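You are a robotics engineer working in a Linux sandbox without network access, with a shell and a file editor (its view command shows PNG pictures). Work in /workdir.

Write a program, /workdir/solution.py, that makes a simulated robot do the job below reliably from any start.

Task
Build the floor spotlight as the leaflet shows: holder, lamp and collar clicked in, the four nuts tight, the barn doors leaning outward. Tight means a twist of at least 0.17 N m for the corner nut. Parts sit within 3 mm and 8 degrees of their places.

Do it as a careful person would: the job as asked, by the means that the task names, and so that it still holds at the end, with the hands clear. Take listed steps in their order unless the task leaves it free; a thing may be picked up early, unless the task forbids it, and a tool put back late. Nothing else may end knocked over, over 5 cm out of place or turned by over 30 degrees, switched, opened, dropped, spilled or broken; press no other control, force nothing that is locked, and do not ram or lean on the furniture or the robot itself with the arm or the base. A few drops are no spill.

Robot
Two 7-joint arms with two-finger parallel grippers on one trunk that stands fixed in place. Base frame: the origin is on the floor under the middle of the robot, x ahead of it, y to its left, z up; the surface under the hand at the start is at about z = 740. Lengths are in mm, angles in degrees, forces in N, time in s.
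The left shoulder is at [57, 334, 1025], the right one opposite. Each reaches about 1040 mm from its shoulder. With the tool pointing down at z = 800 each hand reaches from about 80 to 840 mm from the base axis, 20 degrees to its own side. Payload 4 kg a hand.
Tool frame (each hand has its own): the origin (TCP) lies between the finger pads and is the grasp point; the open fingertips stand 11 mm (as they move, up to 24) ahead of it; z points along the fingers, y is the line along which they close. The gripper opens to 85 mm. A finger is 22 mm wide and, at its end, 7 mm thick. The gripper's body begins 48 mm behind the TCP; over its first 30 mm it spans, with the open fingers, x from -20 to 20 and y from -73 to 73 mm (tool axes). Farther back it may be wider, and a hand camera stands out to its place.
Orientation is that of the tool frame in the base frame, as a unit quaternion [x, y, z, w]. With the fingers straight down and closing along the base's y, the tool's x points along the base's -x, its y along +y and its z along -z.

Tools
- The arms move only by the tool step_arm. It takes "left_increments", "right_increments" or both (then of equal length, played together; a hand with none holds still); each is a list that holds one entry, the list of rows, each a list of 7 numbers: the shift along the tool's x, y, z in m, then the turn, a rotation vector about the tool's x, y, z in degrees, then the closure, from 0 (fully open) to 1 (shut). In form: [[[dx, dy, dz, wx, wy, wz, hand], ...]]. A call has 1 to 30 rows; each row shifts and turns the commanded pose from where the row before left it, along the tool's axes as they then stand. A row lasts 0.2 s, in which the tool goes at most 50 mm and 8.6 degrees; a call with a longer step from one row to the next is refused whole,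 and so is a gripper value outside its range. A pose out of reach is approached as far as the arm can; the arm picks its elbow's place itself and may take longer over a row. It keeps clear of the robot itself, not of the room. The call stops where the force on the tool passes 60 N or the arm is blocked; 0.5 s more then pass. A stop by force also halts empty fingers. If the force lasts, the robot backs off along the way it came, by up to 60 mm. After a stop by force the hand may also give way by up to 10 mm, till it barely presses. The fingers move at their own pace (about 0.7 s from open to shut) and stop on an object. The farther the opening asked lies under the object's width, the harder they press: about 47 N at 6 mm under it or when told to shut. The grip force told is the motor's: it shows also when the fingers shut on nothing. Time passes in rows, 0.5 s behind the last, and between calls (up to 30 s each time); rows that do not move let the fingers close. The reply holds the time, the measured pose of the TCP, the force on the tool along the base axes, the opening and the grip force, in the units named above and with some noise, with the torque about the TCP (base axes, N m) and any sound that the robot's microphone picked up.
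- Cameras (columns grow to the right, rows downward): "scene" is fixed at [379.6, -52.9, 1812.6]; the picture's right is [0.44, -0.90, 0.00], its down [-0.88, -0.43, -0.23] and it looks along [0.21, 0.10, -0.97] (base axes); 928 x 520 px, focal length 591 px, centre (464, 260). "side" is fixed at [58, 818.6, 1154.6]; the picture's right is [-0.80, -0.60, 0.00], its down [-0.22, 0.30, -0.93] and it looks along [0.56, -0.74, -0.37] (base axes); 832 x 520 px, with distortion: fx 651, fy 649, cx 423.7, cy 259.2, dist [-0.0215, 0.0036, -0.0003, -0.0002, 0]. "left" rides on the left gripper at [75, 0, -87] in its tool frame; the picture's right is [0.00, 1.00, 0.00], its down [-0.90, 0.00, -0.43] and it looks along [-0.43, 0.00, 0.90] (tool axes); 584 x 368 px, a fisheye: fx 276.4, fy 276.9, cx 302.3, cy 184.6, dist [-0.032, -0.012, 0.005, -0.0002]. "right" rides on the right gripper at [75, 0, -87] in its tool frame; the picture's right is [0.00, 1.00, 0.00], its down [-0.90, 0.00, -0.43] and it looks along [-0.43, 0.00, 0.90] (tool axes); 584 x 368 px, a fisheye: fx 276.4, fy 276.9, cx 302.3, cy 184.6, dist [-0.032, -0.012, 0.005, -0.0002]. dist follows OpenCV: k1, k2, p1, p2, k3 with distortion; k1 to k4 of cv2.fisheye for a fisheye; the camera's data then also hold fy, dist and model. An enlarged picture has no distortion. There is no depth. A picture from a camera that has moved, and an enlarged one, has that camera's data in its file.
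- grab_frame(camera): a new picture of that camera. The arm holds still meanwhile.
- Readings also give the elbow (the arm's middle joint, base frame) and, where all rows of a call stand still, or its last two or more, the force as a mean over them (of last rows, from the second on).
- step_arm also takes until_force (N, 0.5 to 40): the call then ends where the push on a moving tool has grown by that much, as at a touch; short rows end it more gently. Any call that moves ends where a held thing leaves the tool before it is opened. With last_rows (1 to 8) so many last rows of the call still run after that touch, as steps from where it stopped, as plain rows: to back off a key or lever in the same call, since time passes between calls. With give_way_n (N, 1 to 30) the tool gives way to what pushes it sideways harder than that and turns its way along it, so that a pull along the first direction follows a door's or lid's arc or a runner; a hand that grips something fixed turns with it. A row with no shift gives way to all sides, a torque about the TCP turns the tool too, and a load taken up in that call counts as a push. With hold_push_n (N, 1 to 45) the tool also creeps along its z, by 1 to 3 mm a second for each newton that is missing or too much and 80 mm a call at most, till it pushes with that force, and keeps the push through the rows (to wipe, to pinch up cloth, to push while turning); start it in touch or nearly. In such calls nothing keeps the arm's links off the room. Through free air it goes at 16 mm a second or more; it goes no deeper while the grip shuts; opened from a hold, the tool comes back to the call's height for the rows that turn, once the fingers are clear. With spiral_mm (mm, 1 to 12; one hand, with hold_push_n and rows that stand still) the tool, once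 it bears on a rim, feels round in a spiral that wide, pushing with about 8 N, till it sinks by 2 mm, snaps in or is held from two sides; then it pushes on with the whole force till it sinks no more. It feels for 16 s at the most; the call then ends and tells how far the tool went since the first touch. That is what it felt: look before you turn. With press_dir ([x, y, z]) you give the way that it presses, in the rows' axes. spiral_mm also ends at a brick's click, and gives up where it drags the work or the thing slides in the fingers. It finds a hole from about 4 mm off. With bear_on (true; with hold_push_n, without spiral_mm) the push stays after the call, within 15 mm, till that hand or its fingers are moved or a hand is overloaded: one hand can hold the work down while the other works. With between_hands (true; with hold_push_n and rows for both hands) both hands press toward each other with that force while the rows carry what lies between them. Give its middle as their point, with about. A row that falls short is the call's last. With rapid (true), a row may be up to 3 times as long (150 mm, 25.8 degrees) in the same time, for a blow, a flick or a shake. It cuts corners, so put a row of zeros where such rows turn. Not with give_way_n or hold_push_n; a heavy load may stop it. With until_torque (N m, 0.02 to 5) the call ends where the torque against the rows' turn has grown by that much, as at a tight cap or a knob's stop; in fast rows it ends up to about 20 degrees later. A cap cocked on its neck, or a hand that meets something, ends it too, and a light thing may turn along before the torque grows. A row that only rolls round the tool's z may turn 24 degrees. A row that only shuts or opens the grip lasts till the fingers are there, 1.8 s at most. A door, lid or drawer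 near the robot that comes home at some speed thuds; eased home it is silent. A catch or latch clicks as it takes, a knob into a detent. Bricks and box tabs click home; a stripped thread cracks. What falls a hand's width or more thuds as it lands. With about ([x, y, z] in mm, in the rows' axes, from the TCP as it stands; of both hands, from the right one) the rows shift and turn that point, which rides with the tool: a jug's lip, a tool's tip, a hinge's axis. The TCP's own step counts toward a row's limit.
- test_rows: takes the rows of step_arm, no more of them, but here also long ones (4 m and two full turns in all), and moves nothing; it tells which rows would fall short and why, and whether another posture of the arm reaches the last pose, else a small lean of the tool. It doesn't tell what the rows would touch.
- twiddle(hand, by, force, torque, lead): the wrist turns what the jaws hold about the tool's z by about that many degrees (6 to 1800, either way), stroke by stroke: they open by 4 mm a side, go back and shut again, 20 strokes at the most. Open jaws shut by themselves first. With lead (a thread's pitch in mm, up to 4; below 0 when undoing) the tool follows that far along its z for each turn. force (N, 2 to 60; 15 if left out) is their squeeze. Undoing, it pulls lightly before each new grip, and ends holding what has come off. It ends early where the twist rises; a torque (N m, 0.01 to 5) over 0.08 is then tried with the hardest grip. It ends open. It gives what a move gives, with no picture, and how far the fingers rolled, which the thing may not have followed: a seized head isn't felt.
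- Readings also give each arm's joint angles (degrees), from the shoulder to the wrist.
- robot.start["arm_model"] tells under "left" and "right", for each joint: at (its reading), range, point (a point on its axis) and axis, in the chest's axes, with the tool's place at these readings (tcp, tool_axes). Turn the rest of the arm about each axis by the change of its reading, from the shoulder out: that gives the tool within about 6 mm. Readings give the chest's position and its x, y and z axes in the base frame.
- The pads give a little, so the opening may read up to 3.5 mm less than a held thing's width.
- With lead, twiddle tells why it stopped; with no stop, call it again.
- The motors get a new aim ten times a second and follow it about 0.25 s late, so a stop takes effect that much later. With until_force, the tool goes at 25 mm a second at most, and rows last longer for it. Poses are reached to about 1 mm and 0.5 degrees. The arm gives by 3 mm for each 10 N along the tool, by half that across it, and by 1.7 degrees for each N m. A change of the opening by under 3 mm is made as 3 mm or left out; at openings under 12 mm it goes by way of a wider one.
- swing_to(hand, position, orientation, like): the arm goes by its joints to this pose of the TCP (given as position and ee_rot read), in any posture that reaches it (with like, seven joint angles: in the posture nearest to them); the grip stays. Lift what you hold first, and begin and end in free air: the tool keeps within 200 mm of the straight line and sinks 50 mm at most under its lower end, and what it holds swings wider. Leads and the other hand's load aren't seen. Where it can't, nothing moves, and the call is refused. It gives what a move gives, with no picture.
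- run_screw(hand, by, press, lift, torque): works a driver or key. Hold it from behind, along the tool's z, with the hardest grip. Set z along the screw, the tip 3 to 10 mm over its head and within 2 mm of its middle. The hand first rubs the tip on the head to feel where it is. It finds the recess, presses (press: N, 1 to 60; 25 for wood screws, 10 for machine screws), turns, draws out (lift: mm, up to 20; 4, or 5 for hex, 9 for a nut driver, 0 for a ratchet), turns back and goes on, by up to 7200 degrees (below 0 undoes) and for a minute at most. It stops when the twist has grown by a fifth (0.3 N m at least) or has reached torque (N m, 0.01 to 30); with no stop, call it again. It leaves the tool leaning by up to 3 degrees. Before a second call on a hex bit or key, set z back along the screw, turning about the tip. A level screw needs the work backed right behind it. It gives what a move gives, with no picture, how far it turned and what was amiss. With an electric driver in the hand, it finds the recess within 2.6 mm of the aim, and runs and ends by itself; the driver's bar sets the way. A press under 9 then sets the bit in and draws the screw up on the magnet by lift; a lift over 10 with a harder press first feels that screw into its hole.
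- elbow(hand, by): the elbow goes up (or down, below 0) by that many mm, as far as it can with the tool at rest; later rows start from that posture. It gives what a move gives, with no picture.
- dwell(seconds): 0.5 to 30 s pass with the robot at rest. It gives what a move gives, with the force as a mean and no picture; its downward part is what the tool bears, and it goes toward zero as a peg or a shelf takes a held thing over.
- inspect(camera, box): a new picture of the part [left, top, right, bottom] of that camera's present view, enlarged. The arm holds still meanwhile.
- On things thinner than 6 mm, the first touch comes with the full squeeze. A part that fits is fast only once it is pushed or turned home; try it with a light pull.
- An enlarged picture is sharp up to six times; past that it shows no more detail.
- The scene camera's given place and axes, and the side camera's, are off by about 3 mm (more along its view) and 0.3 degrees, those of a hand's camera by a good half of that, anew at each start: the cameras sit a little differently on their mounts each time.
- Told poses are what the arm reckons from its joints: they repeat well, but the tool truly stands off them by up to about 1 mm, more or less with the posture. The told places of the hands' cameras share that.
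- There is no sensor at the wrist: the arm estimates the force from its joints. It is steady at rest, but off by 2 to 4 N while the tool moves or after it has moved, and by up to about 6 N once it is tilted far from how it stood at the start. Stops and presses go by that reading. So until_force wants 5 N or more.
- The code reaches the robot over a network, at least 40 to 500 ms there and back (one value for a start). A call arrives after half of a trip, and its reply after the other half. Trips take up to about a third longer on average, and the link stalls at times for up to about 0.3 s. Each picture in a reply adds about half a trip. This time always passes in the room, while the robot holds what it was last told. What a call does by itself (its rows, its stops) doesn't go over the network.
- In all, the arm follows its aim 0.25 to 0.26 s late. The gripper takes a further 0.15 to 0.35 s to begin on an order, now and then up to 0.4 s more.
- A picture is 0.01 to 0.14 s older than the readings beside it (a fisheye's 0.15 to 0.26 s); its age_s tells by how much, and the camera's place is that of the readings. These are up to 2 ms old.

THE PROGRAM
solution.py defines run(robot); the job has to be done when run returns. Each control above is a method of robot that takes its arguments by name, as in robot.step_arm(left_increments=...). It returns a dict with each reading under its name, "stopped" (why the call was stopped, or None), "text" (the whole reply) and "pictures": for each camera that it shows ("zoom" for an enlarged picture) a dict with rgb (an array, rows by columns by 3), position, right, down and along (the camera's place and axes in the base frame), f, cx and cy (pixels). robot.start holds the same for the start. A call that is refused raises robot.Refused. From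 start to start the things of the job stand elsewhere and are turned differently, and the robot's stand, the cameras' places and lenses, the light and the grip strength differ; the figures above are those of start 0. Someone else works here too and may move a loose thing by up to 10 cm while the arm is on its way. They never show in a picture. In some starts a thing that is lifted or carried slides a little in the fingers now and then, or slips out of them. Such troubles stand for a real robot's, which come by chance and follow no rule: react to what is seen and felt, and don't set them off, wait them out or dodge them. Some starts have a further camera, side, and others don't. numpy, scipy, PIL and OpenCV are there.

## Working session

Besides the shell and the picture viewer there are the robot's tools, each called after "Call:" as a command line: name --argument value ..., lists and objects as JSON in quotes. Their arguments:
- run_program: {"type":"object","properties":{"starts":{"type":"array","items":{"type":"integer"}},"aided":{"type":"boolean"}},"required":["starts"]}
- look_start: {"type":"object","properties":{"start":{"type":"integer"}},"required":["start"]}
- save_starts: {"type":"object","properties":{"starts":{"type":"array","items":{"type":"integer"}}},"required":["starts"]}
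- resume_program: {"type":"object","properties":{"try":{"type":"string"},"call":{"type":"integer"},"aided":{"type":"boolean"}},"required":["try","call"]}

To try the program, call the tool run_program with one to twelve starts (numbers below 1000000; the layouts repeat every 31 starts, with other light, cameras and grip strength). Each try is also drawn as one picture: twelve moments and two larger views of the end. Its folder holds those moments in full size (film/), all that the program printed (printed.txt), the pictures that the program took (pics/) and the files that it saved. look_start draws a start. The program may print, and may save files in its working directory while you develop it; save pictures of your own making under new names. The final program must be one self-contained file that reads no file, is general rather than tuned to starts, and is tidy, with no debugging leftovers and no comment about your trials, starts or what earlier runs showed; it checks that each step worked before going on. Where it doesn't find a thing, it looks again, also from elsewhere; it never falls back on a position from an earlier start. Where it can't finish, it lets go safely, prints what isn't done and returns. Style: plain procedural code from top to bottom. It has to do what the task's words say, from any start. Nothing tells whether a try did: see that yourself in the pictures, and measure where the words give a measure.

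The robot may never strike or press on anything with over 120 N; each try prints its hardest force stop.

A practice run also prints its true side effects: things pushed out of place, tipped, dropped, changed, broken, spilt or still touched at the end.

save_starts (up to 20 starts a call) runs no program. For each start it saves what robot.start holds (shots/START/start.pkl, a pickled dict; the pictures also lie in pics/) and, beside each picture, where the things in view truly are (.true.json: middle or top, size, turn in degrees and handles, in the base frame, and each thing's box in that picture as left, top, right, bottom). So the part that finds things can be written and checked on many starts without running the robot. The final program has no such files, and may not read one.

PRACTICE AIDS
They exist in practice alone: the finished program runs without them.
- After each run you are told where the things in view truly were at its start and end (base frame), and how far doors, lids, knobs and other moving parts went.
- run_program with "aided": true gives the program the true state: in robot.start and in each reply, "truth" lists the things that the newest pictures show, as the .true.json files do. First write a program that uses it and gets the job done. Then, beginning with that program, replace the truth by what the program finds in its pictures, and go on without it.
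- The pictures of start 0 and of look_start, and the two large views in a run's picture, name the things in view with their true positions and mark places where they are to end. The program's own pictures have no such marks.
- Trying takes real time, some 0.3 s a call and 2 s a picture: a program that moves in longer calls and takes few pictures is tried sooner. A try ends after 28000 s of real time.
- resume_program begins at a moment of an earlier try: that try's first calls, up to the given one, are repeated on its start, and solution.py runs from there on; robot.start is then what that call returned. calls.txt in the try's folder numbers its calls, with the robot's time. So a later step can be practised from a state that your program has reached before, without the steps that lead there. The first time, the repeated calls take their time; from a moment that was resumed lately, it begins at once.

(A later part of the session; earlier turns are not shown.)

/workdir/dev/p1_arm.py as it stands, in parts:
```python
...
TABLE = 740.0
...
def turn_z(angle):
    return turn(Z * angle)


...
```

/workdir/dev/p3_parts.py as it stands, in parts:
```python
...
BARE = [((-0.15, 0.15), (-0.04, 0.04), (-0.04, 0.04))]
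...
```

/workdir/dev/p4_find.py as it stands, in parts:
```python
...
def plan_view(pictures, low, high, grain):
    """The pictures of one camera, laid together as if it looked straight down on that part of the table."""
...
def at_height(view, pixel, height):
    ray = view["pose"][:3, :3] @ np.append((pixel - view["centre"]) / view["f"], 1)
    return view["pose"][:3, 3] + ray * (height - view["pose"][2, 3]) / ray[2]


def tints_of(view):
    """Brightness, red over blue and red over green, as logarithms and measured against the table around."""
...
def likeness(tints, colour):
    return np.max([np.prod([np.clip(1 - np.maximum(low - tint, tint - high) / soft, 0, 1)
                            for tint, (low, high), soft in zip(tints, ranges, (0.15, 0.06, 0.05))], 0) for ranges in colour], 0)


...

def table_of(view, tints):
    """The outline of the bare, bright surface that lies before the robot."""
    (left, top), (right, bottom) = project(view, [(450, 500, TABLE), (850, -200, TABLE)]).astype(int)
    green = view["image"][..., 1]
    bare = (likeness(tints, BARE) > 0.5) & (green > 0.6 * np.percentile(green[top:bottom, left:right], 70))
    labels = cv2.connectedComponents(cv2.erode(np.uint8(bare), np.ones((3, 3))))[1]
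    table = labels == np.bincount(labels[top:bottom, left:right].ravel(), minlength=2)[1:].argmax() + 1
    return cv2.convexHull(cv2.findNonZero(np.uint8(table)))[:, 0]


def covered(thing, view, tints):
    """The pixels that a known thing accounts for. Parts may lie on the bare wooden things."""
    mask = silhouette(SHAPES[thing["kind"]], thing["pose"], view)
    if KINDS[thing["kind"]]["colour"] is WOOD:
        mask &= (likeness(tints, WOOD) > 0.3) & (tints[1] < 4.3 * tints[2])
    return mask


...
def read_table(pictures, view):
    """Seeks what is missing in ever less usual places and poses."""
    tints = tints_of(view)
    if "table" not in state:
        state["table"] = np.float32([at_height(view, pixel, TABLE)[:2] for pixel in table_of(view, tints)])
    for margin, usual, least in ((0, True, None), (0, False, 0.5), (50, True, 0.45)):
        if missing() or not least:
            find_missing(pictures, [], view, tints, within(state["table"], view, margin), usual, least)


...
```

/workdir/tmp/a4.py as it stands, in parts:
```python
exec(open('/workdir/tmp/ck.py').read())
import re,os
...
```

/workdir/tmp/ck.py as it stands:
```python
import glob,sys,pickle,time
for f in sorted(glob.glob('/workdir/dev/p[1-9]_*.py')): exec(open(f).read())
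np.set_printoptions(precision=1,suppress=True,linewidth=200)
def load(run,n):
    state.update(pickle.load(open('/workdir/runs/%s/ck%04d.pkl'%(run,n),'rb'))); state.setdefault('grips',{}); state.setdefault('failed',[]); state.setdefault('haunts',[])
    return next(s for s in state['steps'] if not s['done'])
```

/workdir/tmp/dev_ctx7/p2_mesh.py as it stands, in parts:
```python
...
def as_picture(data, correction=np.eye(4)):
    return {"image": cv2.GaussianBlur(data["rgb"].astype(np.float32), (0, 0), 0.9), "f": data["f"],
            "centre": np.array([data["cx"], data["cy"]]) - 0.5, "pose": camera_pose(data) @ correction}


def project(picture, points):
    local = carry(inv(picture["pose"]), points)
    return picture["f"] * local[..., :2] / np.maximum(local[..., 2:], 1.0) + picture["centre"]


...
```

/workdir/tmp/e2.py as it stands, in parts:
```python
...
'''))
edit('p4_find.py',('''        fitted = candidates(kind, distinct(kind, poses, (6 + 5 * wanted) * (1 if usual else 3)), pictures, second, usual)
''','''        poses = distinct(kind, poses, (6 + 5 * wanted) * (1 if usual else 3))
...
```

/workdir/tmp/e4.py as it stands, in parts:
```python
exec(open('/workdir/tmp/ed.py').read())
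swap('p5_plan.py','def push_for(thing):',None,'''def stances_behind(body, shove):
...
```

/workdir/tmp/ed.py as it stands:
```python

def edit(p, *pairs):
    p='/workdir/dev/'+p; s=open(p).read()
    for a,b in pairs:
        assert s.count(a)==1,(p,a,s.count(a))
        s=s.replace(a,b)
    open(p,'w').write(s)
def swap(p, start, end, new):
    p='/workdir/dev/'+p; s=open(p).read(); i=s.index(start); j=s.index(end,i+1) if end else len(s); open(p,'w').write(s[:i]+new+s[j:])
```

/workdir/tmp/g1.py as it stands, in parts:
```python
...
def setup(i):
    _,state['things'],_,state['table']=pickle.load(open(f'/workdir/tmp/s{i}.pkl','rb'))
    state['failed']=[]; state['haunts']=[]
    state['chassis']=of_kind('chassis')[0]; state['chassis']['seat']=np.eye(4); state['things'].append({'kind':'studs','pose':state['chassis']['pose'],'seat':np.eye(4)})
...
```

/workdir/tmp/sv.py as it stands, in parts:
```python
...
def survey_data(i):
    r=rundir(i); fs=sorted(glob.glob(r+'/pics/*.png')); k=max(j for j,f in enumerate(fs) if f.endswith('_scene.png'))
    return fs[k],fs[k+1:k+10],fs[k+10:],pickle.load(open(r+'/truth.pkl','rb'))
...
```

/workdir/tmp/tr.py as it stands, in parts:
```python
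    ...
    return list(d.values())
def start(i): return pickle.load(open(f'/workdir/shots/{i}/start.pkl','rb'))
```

View /workdir/tmp/m.png

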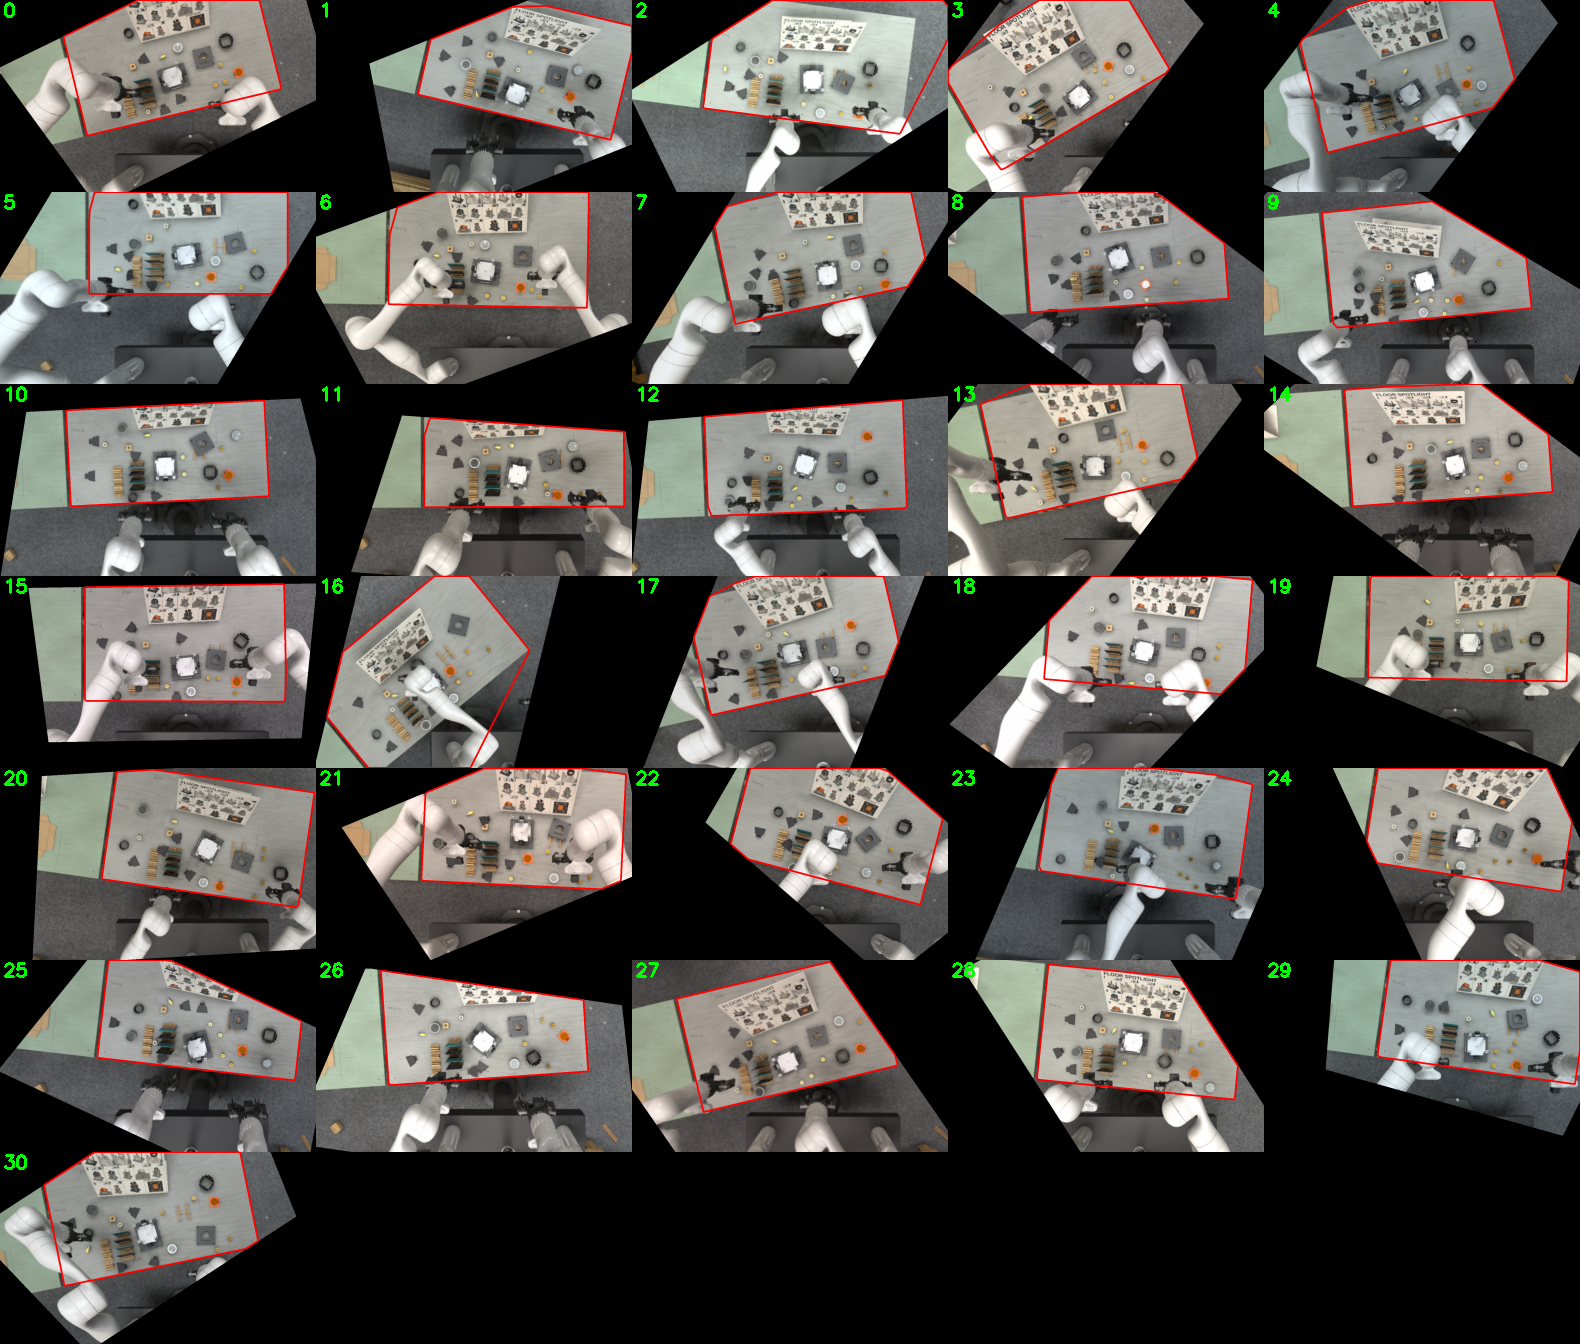

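```bash
cd /workdir && cat tmp/sv.py | head -20; cat tmp/sy.py | head -20; ls shots | tr '\n' ' '; cat > tmp/e5.py <<'EOF'
exec(open('/workdir/tmp/ed.py').read())
edit('p4_find.py',('''    return cv2.convexHull(cv2.findNonZero(np.uint8(table)))[:, 0]
''','''    pixels = np.argwhere(table[::2, ::2])[:, ::-1] * 2
    for angle in range(360):
        along = pixels @ turn_z(angle)[:2, 0] * view["grain"]
        strips = np.int32((along - along.min()) / 9)
        chords = np.bincount(strips) * (2 * view["grain"]) ** 2 / 9
        beyond = np.maximum.accumulate(chords[::-1])[::-1]
        for edge in np.flatnonzero((chords[:-3] > 400) & (beyond[3:] < 0.4 * chords[:-3]))[:1]:
            pixels = pixels[beyond[strips] > 0.4 * chords[edge]]
    return cv2.convexHull(np.int32(pixels))[:, 0]
'''),('''surface that lies before the robot."""''','''surface that lies before the robot. What sticks out over a long, straight edge is left out."""'''))
EOF
python3 tmp/e5.py
```

```text
import glob,json,cv2,pickle,numpy as np
def rundir(i): return glob.glob(f'/workdir/runs/01[012]_start{i}')[0]
def load(f):
    d=json.load(open(f[:-4]+'.json')); d['rgb']=cv2.imread(f)[...,::-1].copy(); return d
def survey_data(i):
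    r=rundir(i); fs=sorted(glob.glob(r+'/pics/*.png')); k=max(j for j,f in enumerate(fs) if f.endswith('_scene.png'))
    return fs[k],fs[k+1:k+10],fs[k+10:],pickle.load(open(r+'/truth.pkl','rb'))
def pic(run,n):
    calls=[int(l.split()[0]) for l in open(f'/workdir/runs/{run}/calls.txt') if 'inspect' in l]
    fs=sorted(glob.glob(f'/workdir/runs/{run}/pics/*_zoom.png'),key=lambda f:int(f.split('/')[-1].split('_')[0]))
    return load(fs[calls.index(n)-len(calls)])
import glob,sys
for f in sorted(glob.glob('/workdir/dev/p[1-9]_*.py'))+['/workdir/dev/dbg.py']: exec(open(f).read())
sys.path.insert(0,'/workdir/tmp'); from sv import load
_rating=rating; best=[]
def rating(kind,pose,score,view,paint):
    r=_rating(kind,pose,score,view,paint); best.append((r,score,kind,tuple(pose[:3,3].round()))); return r
_fm=find_missing
def find_missing(*a):
    best.clear(); t0=time.time(); _fm(*a); print('    ',a[-2:],[(k,'%.2f %.2f %s %s'%max(b for b in best if b[2]==k)) for k in {b[2] for b in best} if k in missing()+['lamp']],'%.1fs'%(time.time()-t0))
def tiles(run,k=0):
    fs=sorted(glob.glob(f'/workdir/runs/{run}/pics/*_zoom.png'),key=lambda f:int(f.split('/')[-1].split('_')[0]))
    return [as_picture(load(f)) for f in fs[4:13]]
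if __name__=='__main__':
  for run in sys.argv[1:]:
    state.clear(); state.update(things=[],refuted=[],hints=[]); pictures=tiles(run)
    read_table(pictures, plan_view(pictures, (-50, -750), (1100, 1150), 1.5)); print(run,missing(),[(round(h[0],2),h[1],h[2].round()) for h in state['hints'] if h[1] in missing()])
0 1 10 11 12 13 14 15 16 17 18 19 2 20 21 22 23 24 25 26 27 28 29 3 30 31 36 4 5 6 67 7 8 9 
```

Call:
save_starts --starts '[47,78,109,140,33,64,95,34,65,96,35,48,58,61,44,38,51,53,32,40]'

```text
shots/47: start.pkl, pics/000_scene.true.json, pics/000_right.true.json, pics/000_left.true.json, pics/000_side.true.json
shots/78: start.pkl, pics/000_scene.true.json, pics/000_right.true.json, pics/000_left.true.json, pics/000_side.true.json
shots/109: start.pkl, pics/000_scene.true.json, pics/000_right.true.json, pics/000_left.true.json, pics/000_side.true.json
shots/140: start.pkl, pics/000_scene.true.json, pics/000_right.true.json, pics/000_left.true.json, pics/000_side.true.json
shots/33: start.pkl, pics/000_scene.true.json, pics/000_right.true.json, pics/000_left.true.json, pics/000_side.true.json
shots/64: start.pkl, pics/000_scene.true.json, pics/000_right.true.json, pics/000_left.true.json, pics/000_side.true.json
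shots/95: start.pkl, pics/000_scene.true.json, pics/000_right.true.json, pics/000_left.true.json, pics/000_side.true.json
shots/34: start.pkl, pics/000_scene.true.json, pics/000_right.true.json, pics/000_left.true.json, pics/000_side.true.json
shots/65: start.pkl, pics/000_scene.true.json, pics/000_right.true.json, pics/000_left.true.json, pics/000_side.true.json
shots/96: start.pkl, pics/000_scene.true.json, pics/000_right.true.json, pics/000_left.true.json, pics/000_side.true.json
shots/35: start.pkl, pics/000_scene.true.json, pics/000_right.true.json, pics/000_left.true.json, pics/000_side.true.json
shots/48: start.pkl, pics/000_scene.true.json, pics/000_right.true.json, pics/000_left.true.json, pics/000_side.true.json
shots/58: start.pkl, pics/000_scene.true.json, pics/000_right.true.json, pics/000_left.true.json, pics/000_side.true.json
shots/61: start.pkl, pics/000_scene.true.json, pics/000_right.true.json, pics/000_left.true.json, pics/000_side.true.json
shots/44: start.pkl, pics/000_scene.true.json, pics/000_right.true.json, pics/000_left.true.json, pics/000_side.true.json
shots/38: start.pkl, pics/000_scene.true.json, pics/000_right.true.json, pics/000_left.true.json, pics/000_side.true.json
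shots/51: start.pkl, pics/000_scene.true.json, pics/000_right.true.json, pics/000_left.true.json, pics/000_side.true.json
shots/53: start.pkl, pics/000_scene.true.json, pics/000_right.true.json, pics/000_left.true.json, pics/000_side.true.json
shots/32: start.pkl, pics/000_scene.true.json, pics/000_right.true.json, pics/000_left.true.json, pics/000_side.true.json
shots/40: start.pkl, pics/000_scene.true.json, pics/000_right.true.json, pics/000_left.true.json, pics/000_side.true.json
```

```bash
cd /workdir && export OMP_NUM_THREADS=1 OPENBLAS_NUM_THREADS=1; cat > tmp/t1.py <<'EOF'
exec(open('/workdir/tmp/ck.py').read())
sys.path.insert(0,'/workdir/tmp'); import sv
ims=[]
def show(ps,label):
    v=plan_view(ps,(-50,-750),(1100,1150),1.5); im=np.uint8(v['image'][...,::-1].clip(0,255)).copy(); t0=time.time()
    hull=table_of(v,tints_of(v)); cv2.polylines(im,[hull],True,(0,0,255),5)
    im=cv2.resize(np.rot90(im).copy(),(316,192),interpolation=cv2.INTER_AREA); cv2.putText(im,label,(3,16),0,.6,(0,255,0),2)
    return im,np.float32([at_height(v,p,TABLE)[:2] for p in hull])
for i in range(31):
    im,table=show([as_picture(sv.load(f)) for f in sv.survey_data(i)[1]],str(i))
    d=list(pickle.load(open(f'/workdir/tmp/s{i}.pkl','rb'))); cut=max(-cv2.pointPolygonTest(table,tuple(map(float,p)),True) for p in d[3]); print(i,'%.0f'%cut,end='; ')
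    if cut>25: ims.append(im)
    if i==16: d[3]=table; pickle.dump(d,open('/workdir/tmp/s16.pkl','wb'))
for i in [47, 78, 109, 140, 33, 64, 95, 34, 65, 96, 35, 48, 58, 61, 44, 38, 51, 53, 32, 40]:
    ims.append(show([as_picture(pickle.load(open(f'/workdir/shots/{i}/start.pkl','rb'))['pictures']['scene'])],str(i))[0])
ims+=[ims[0]*0]*(-len(ims)%5)
cv2.imwrite('/workdir/tmp/m.png',np.vstack([np.hstack(ims[i:i+5]) for i in range(0,len(ims),5)]))
EOF
python3 tmp/t1.py
```

```text
Traceback (most recent call last):
  File "/workdir/tmp/t1.py", line 10, in <module>
    im,table=show([as_picture(sv.load(f)) for f in sv.survey_data(i)[1]],str(i))
                                                   ~~~~~~~~~~~~~~^^^
  File "/workdir/tmp/sv.py", line 6, in survey_data
    r=rundir(i); fs=sorted(glob.glob(r+'/pics/*.png')); k=max(j for j,f in enumerate(fs) if f.endswith('_scene.png'))
                                                          ~~~^^^^^^^^^^^^^^^^^^^^^^^^^^^^^^^^^^^^^^^^^^^^^^^^^^^^^^^^
ValueError: max() iterable argument is empty
```

View /workdir/tmp/m.png

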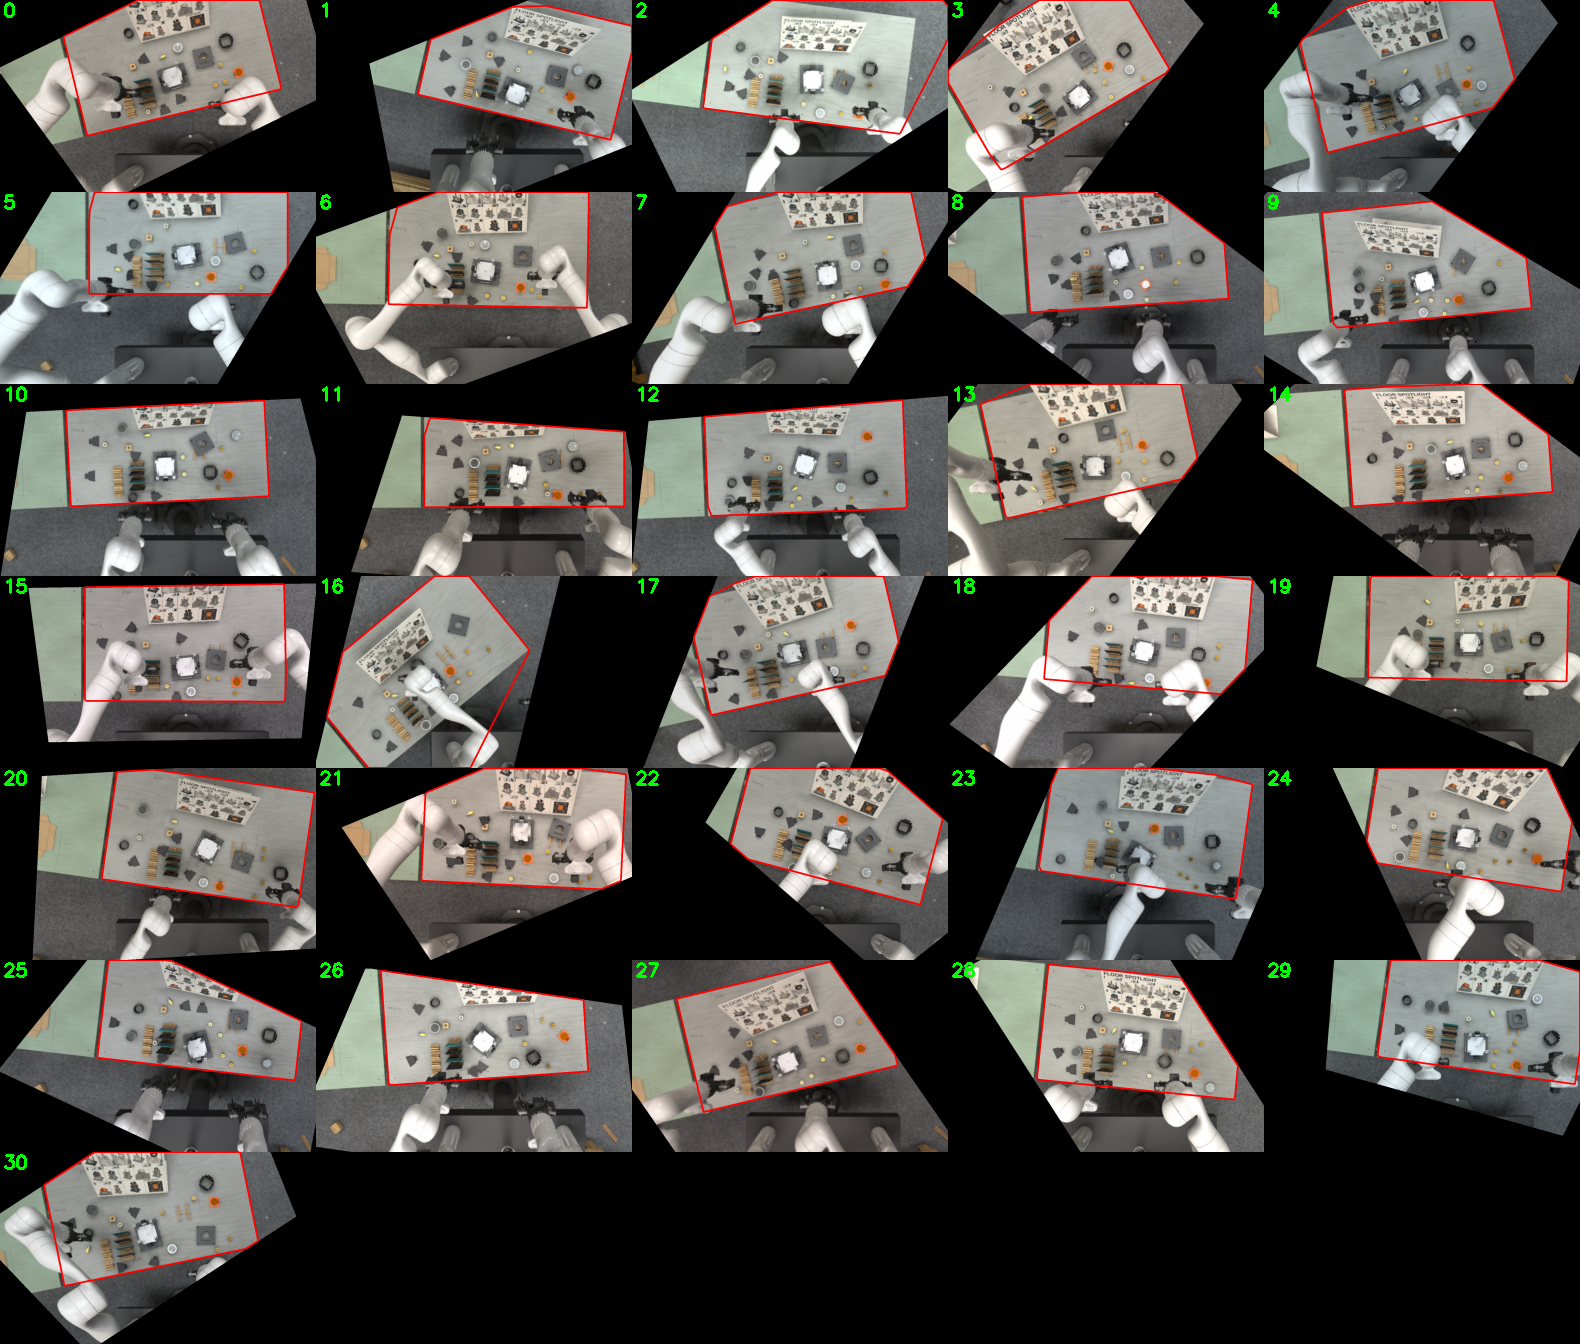

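```bash
cd /workdir && export OMP_NUM_THREADS=1 OPENBLAS_NUM_THREADS=1; df -h . | tail -1; python3 - <<'EOF'
s=open('/workdir/tmp/t1.py').read()
s=s.replace("""    im,table=show([as_picture(sv.load(f)) for f in sv.survey_data(i)[1]],str(i))
""","""    ps=None
    for r in sorted(glob.glob(f'/workdir/runs/*_start{i}'))[::-1]:
        fs=sorted(glob.glob(r+'/pics/*_zoom.png'),key=lambda f:int(f.split('/')[-1].split('_')[0]))[:14]
        q=[p for p in map(sv.load,fs) if p['position'][2]>1400]
        if len(q)>=9: ps=[as_picture(p) for p in q[:9]]; break
    if ps is None: ps=[as_picture(pickle.load(open(f'/workdir/shots/{i}/start.pkl','rb'))['pictures']['scene'])]; print('*',end='')
    im,table=show(ps,str(i))
""")
open('/workdir/tmp/t1.py','w').write(s)
EOF
python3 tmp/t1.py
```

```text
/dev/vda        252G   13G   70G  15% /
0 125; 1 48; 2 249; 3 116; 4 139; 5 67; *6 72; 7 88; 8 49; 9 128; 10 91; *11 95; *12 118; 13 141; 14 83; *15 96; 16 333; 17 67; 18 134; 19 117; 20 102; 21 84; 22 127; 23 110; 24 184; *25 125; *26 148; 27 78; *28 161; *29 133; *30 306; 
```

View /workdir/tmp/m.png

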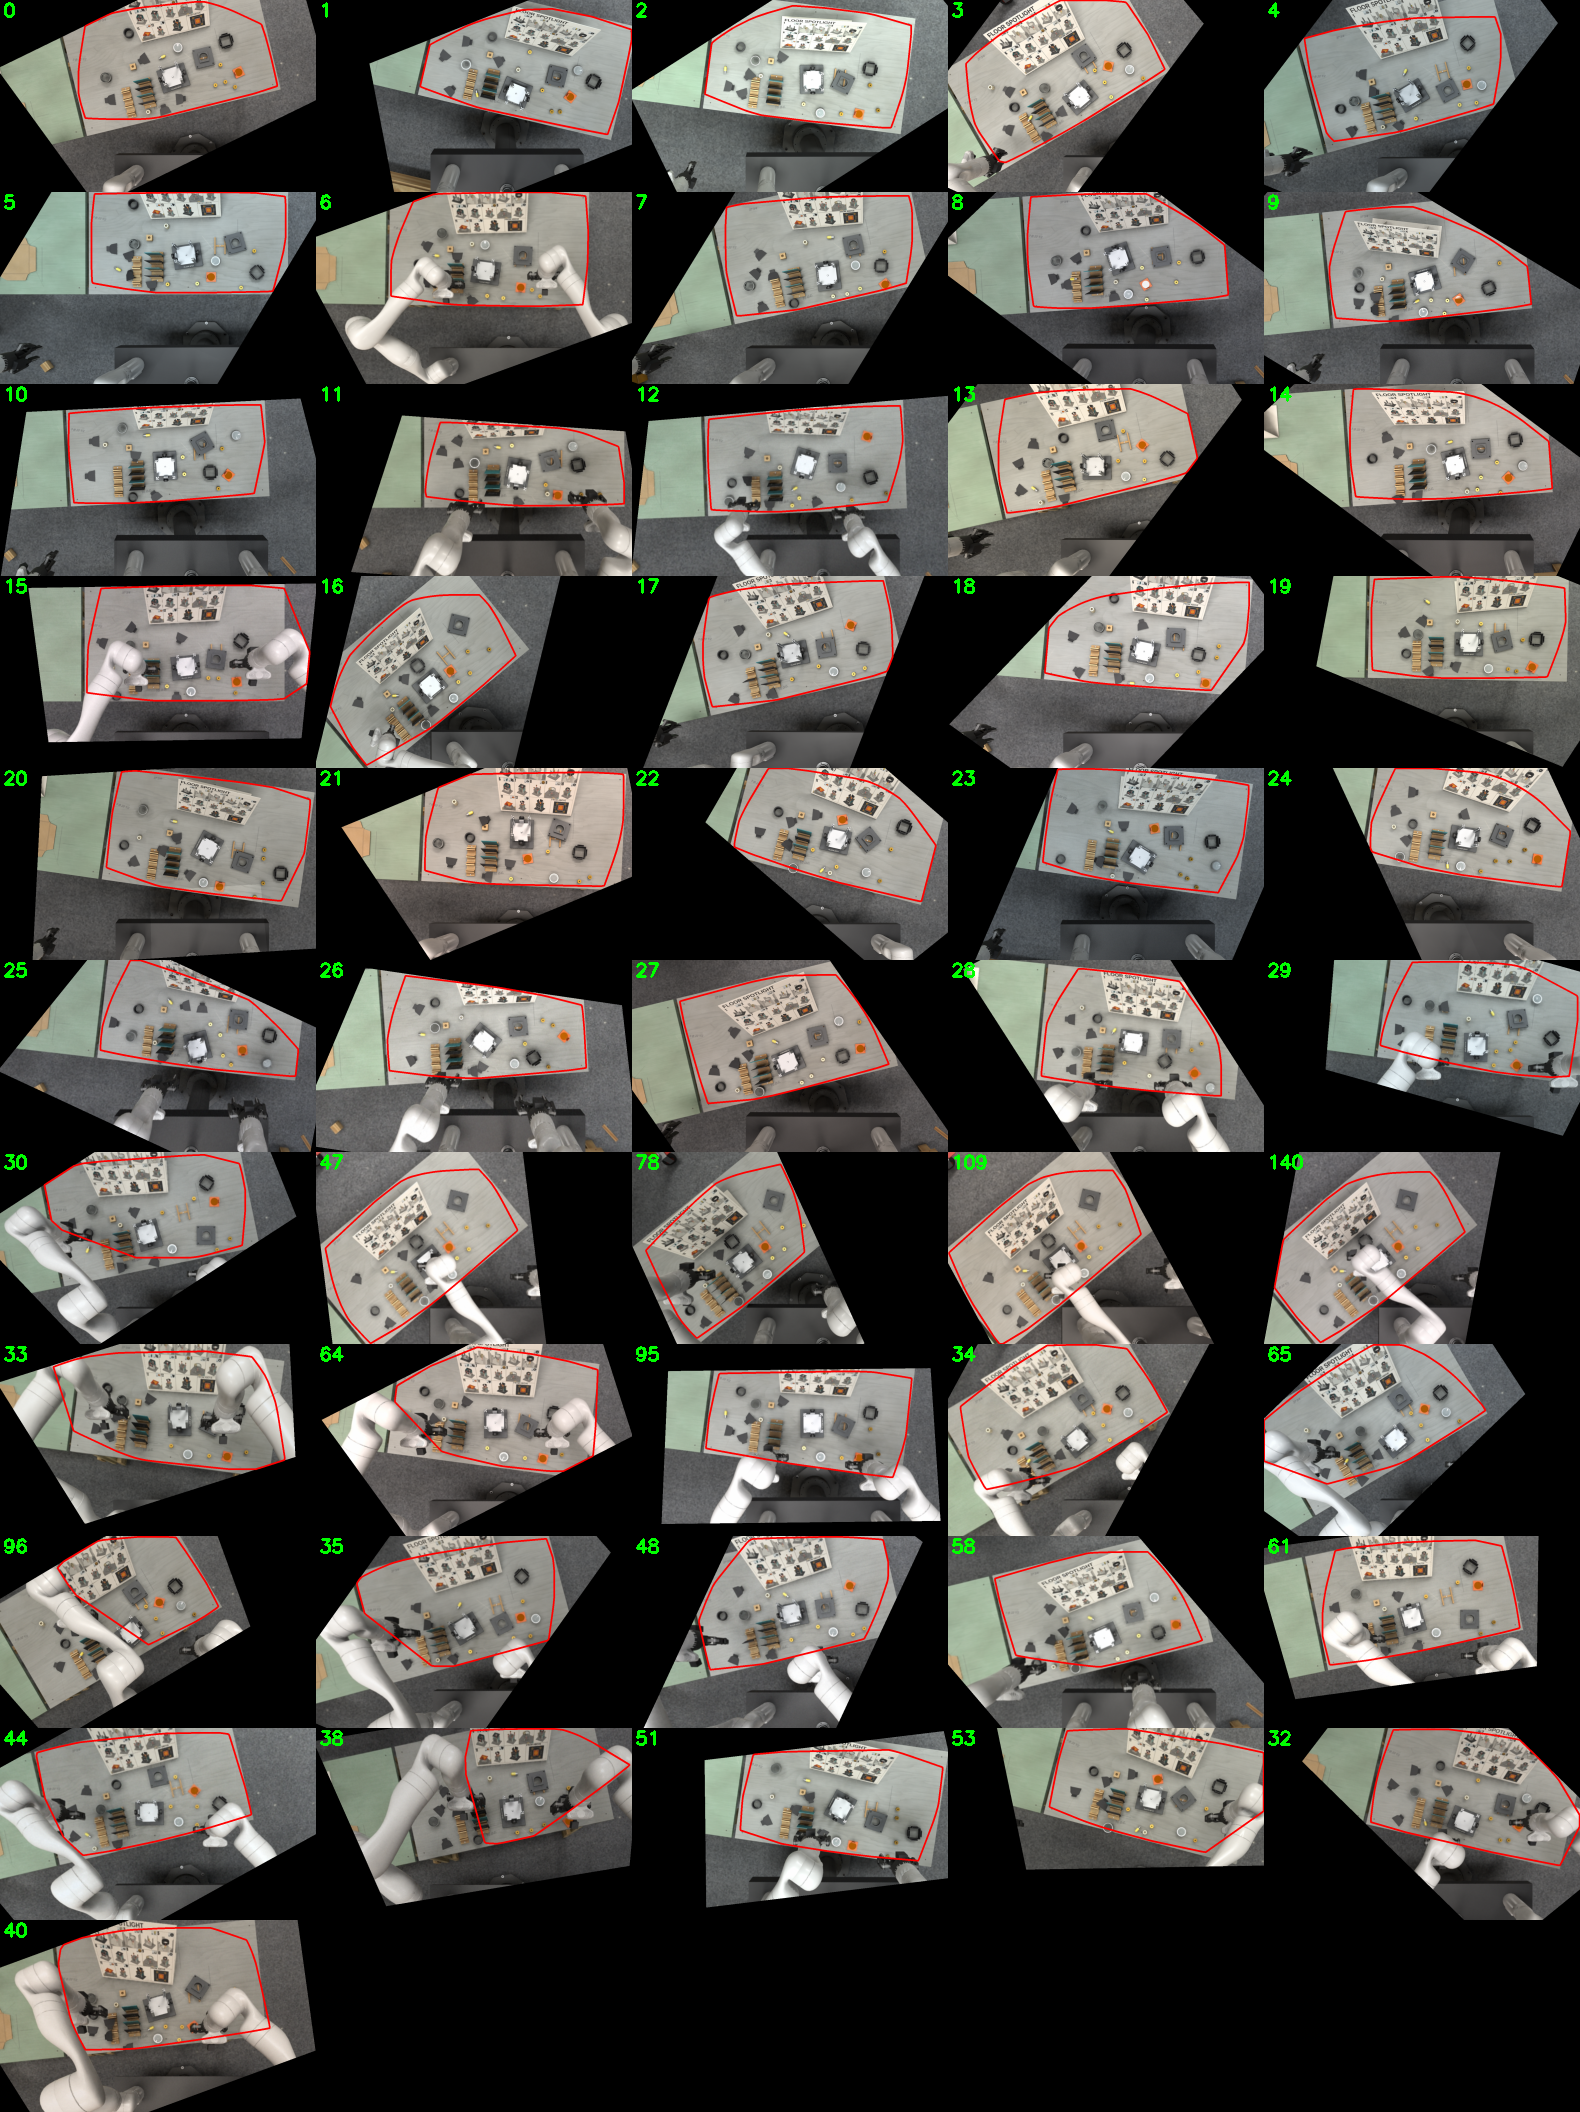

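```bash
cd /workdir && export OMP_NUM_THREADS=1 OPENBLAS_NUM_THREADS=1; cat > tmp/e6.py <<'EOF'
exec(open('/workdir/tmp/ed.py').read())
swap('p4_find.py','def table_of(','def covered','''def extent(along, area):
    """How far points, each standing for that area, reach in one direction. What sticks out over a long edge is left out."""
    strips = np.int32((along - along.min()) / 9)
    chords = np.bincount(strips) * area / 9
    beyond = np.maximum.accumulate(chords[::-1])[::-1]
    edge = chords[:-3][(chords[:-3] > 400) & (beyond[3:] < 0.4 * chords[:-3])].max(initial=0)
    return along[beyond[strips] > 0.4 * edge].max()


def table_of(view, tints):
    """The corners of the bare, bright oblong that lies before the robot."""
    (left, top), (right, bottom) = project(view, [(450, 500, TABLE), (850, -200, TABLE)]).astype(int)
    green = view["image"][..., 1]
    bare = (likeness(tints, BARE) > 0.5) & (green > 0.6 * np.percentile(green[top:bottom, left:right], 70))
    labels = cv2.connectedComponents(cv2.erode(np.uint8(bare), np.ones((3, 3))))[1]
    table = ndimage.binary_fill_holes(labels == np.bincount(labels[top:bottom, left:right].ravel(), minlength=2)[1:].argmax() + 1)
    rim = table & ~ndimage.binary_erosion(table, np.ones((3, 3))) & ndimage.binary_erosion(green > 0, iterations=12)
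    inside, rim = (np.argwhere(mask)[:, ::-1] * (1, -1) * view["grain"] + at_height(view, np.zeros(2), TABLE)[:2] for mask in (table, rim))
    yaw = max(np.arange(0, 180, 0.5), key=lambda yaw: np.bincount(np.int32(rim @ turn_z(yaw)[:2, 0] / 6 + 1000)).max())
    ways = [turn_z(yaw + quarter)[:2, 0] for quarter in (0, 90, 180, 270)]
    sides = [way * extent(inside @ way, view["grain"] ** 2) for way in ways]
    return np.float32(sides + np.roll(sides, 1, 0))


''')
edit('p4_find.py',('np.float32([at_height(view, pixel, TABLE)[:2] for pixel in table_of(view, tints)])','table_of(view, tints)'))
s=open('/workdir/tmp/t1.py').read()
s=s.replace("hull=table_of(v,tints_of(v)); cv2.polylines(im,[hull]","table=table_of(v,tints_of(v)); cv2.polylines(im,[np.int32(project(v,np.c_[table,[TABLE]*4]))]").replace("np.float32([at_height(v,p,TABLE)[:2] for p in hull])","table").replace("if cut>25: ims","ims").replace("(316,192)","(200,122)").replace("%5","%7").replace("i+5","i+7").replace("len(ims),5","len(ims),7").replace("if i==16: d[3]=table; pickle.dump(d,open('/workdir/tmp/s16.pkl','wb'))","d[3]=table; pickle.dump(d,open(f'/workdir/tmp/s{i}.pkl','wb'))")
open('/workdir/tmp/t1.py','w').write(s)
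EOF
python3 tmp/e6.py; python3 tmp/t1.py
```

```text
0 6; 1 5; 2 210; 3 3; 4 1; 5 0; *6 1; 7 16; 8 3; 9 4; 10 0; *11 15; *12 21; 13 50; 14 0; *15 8; 16 -0; 17 1; 18 4; 19 8; 20 4; 21 17; 22 2; 23 11; 24 0; *25 -0; *26 3; 27 1; *28 5; *29 24; *30 2; 
```

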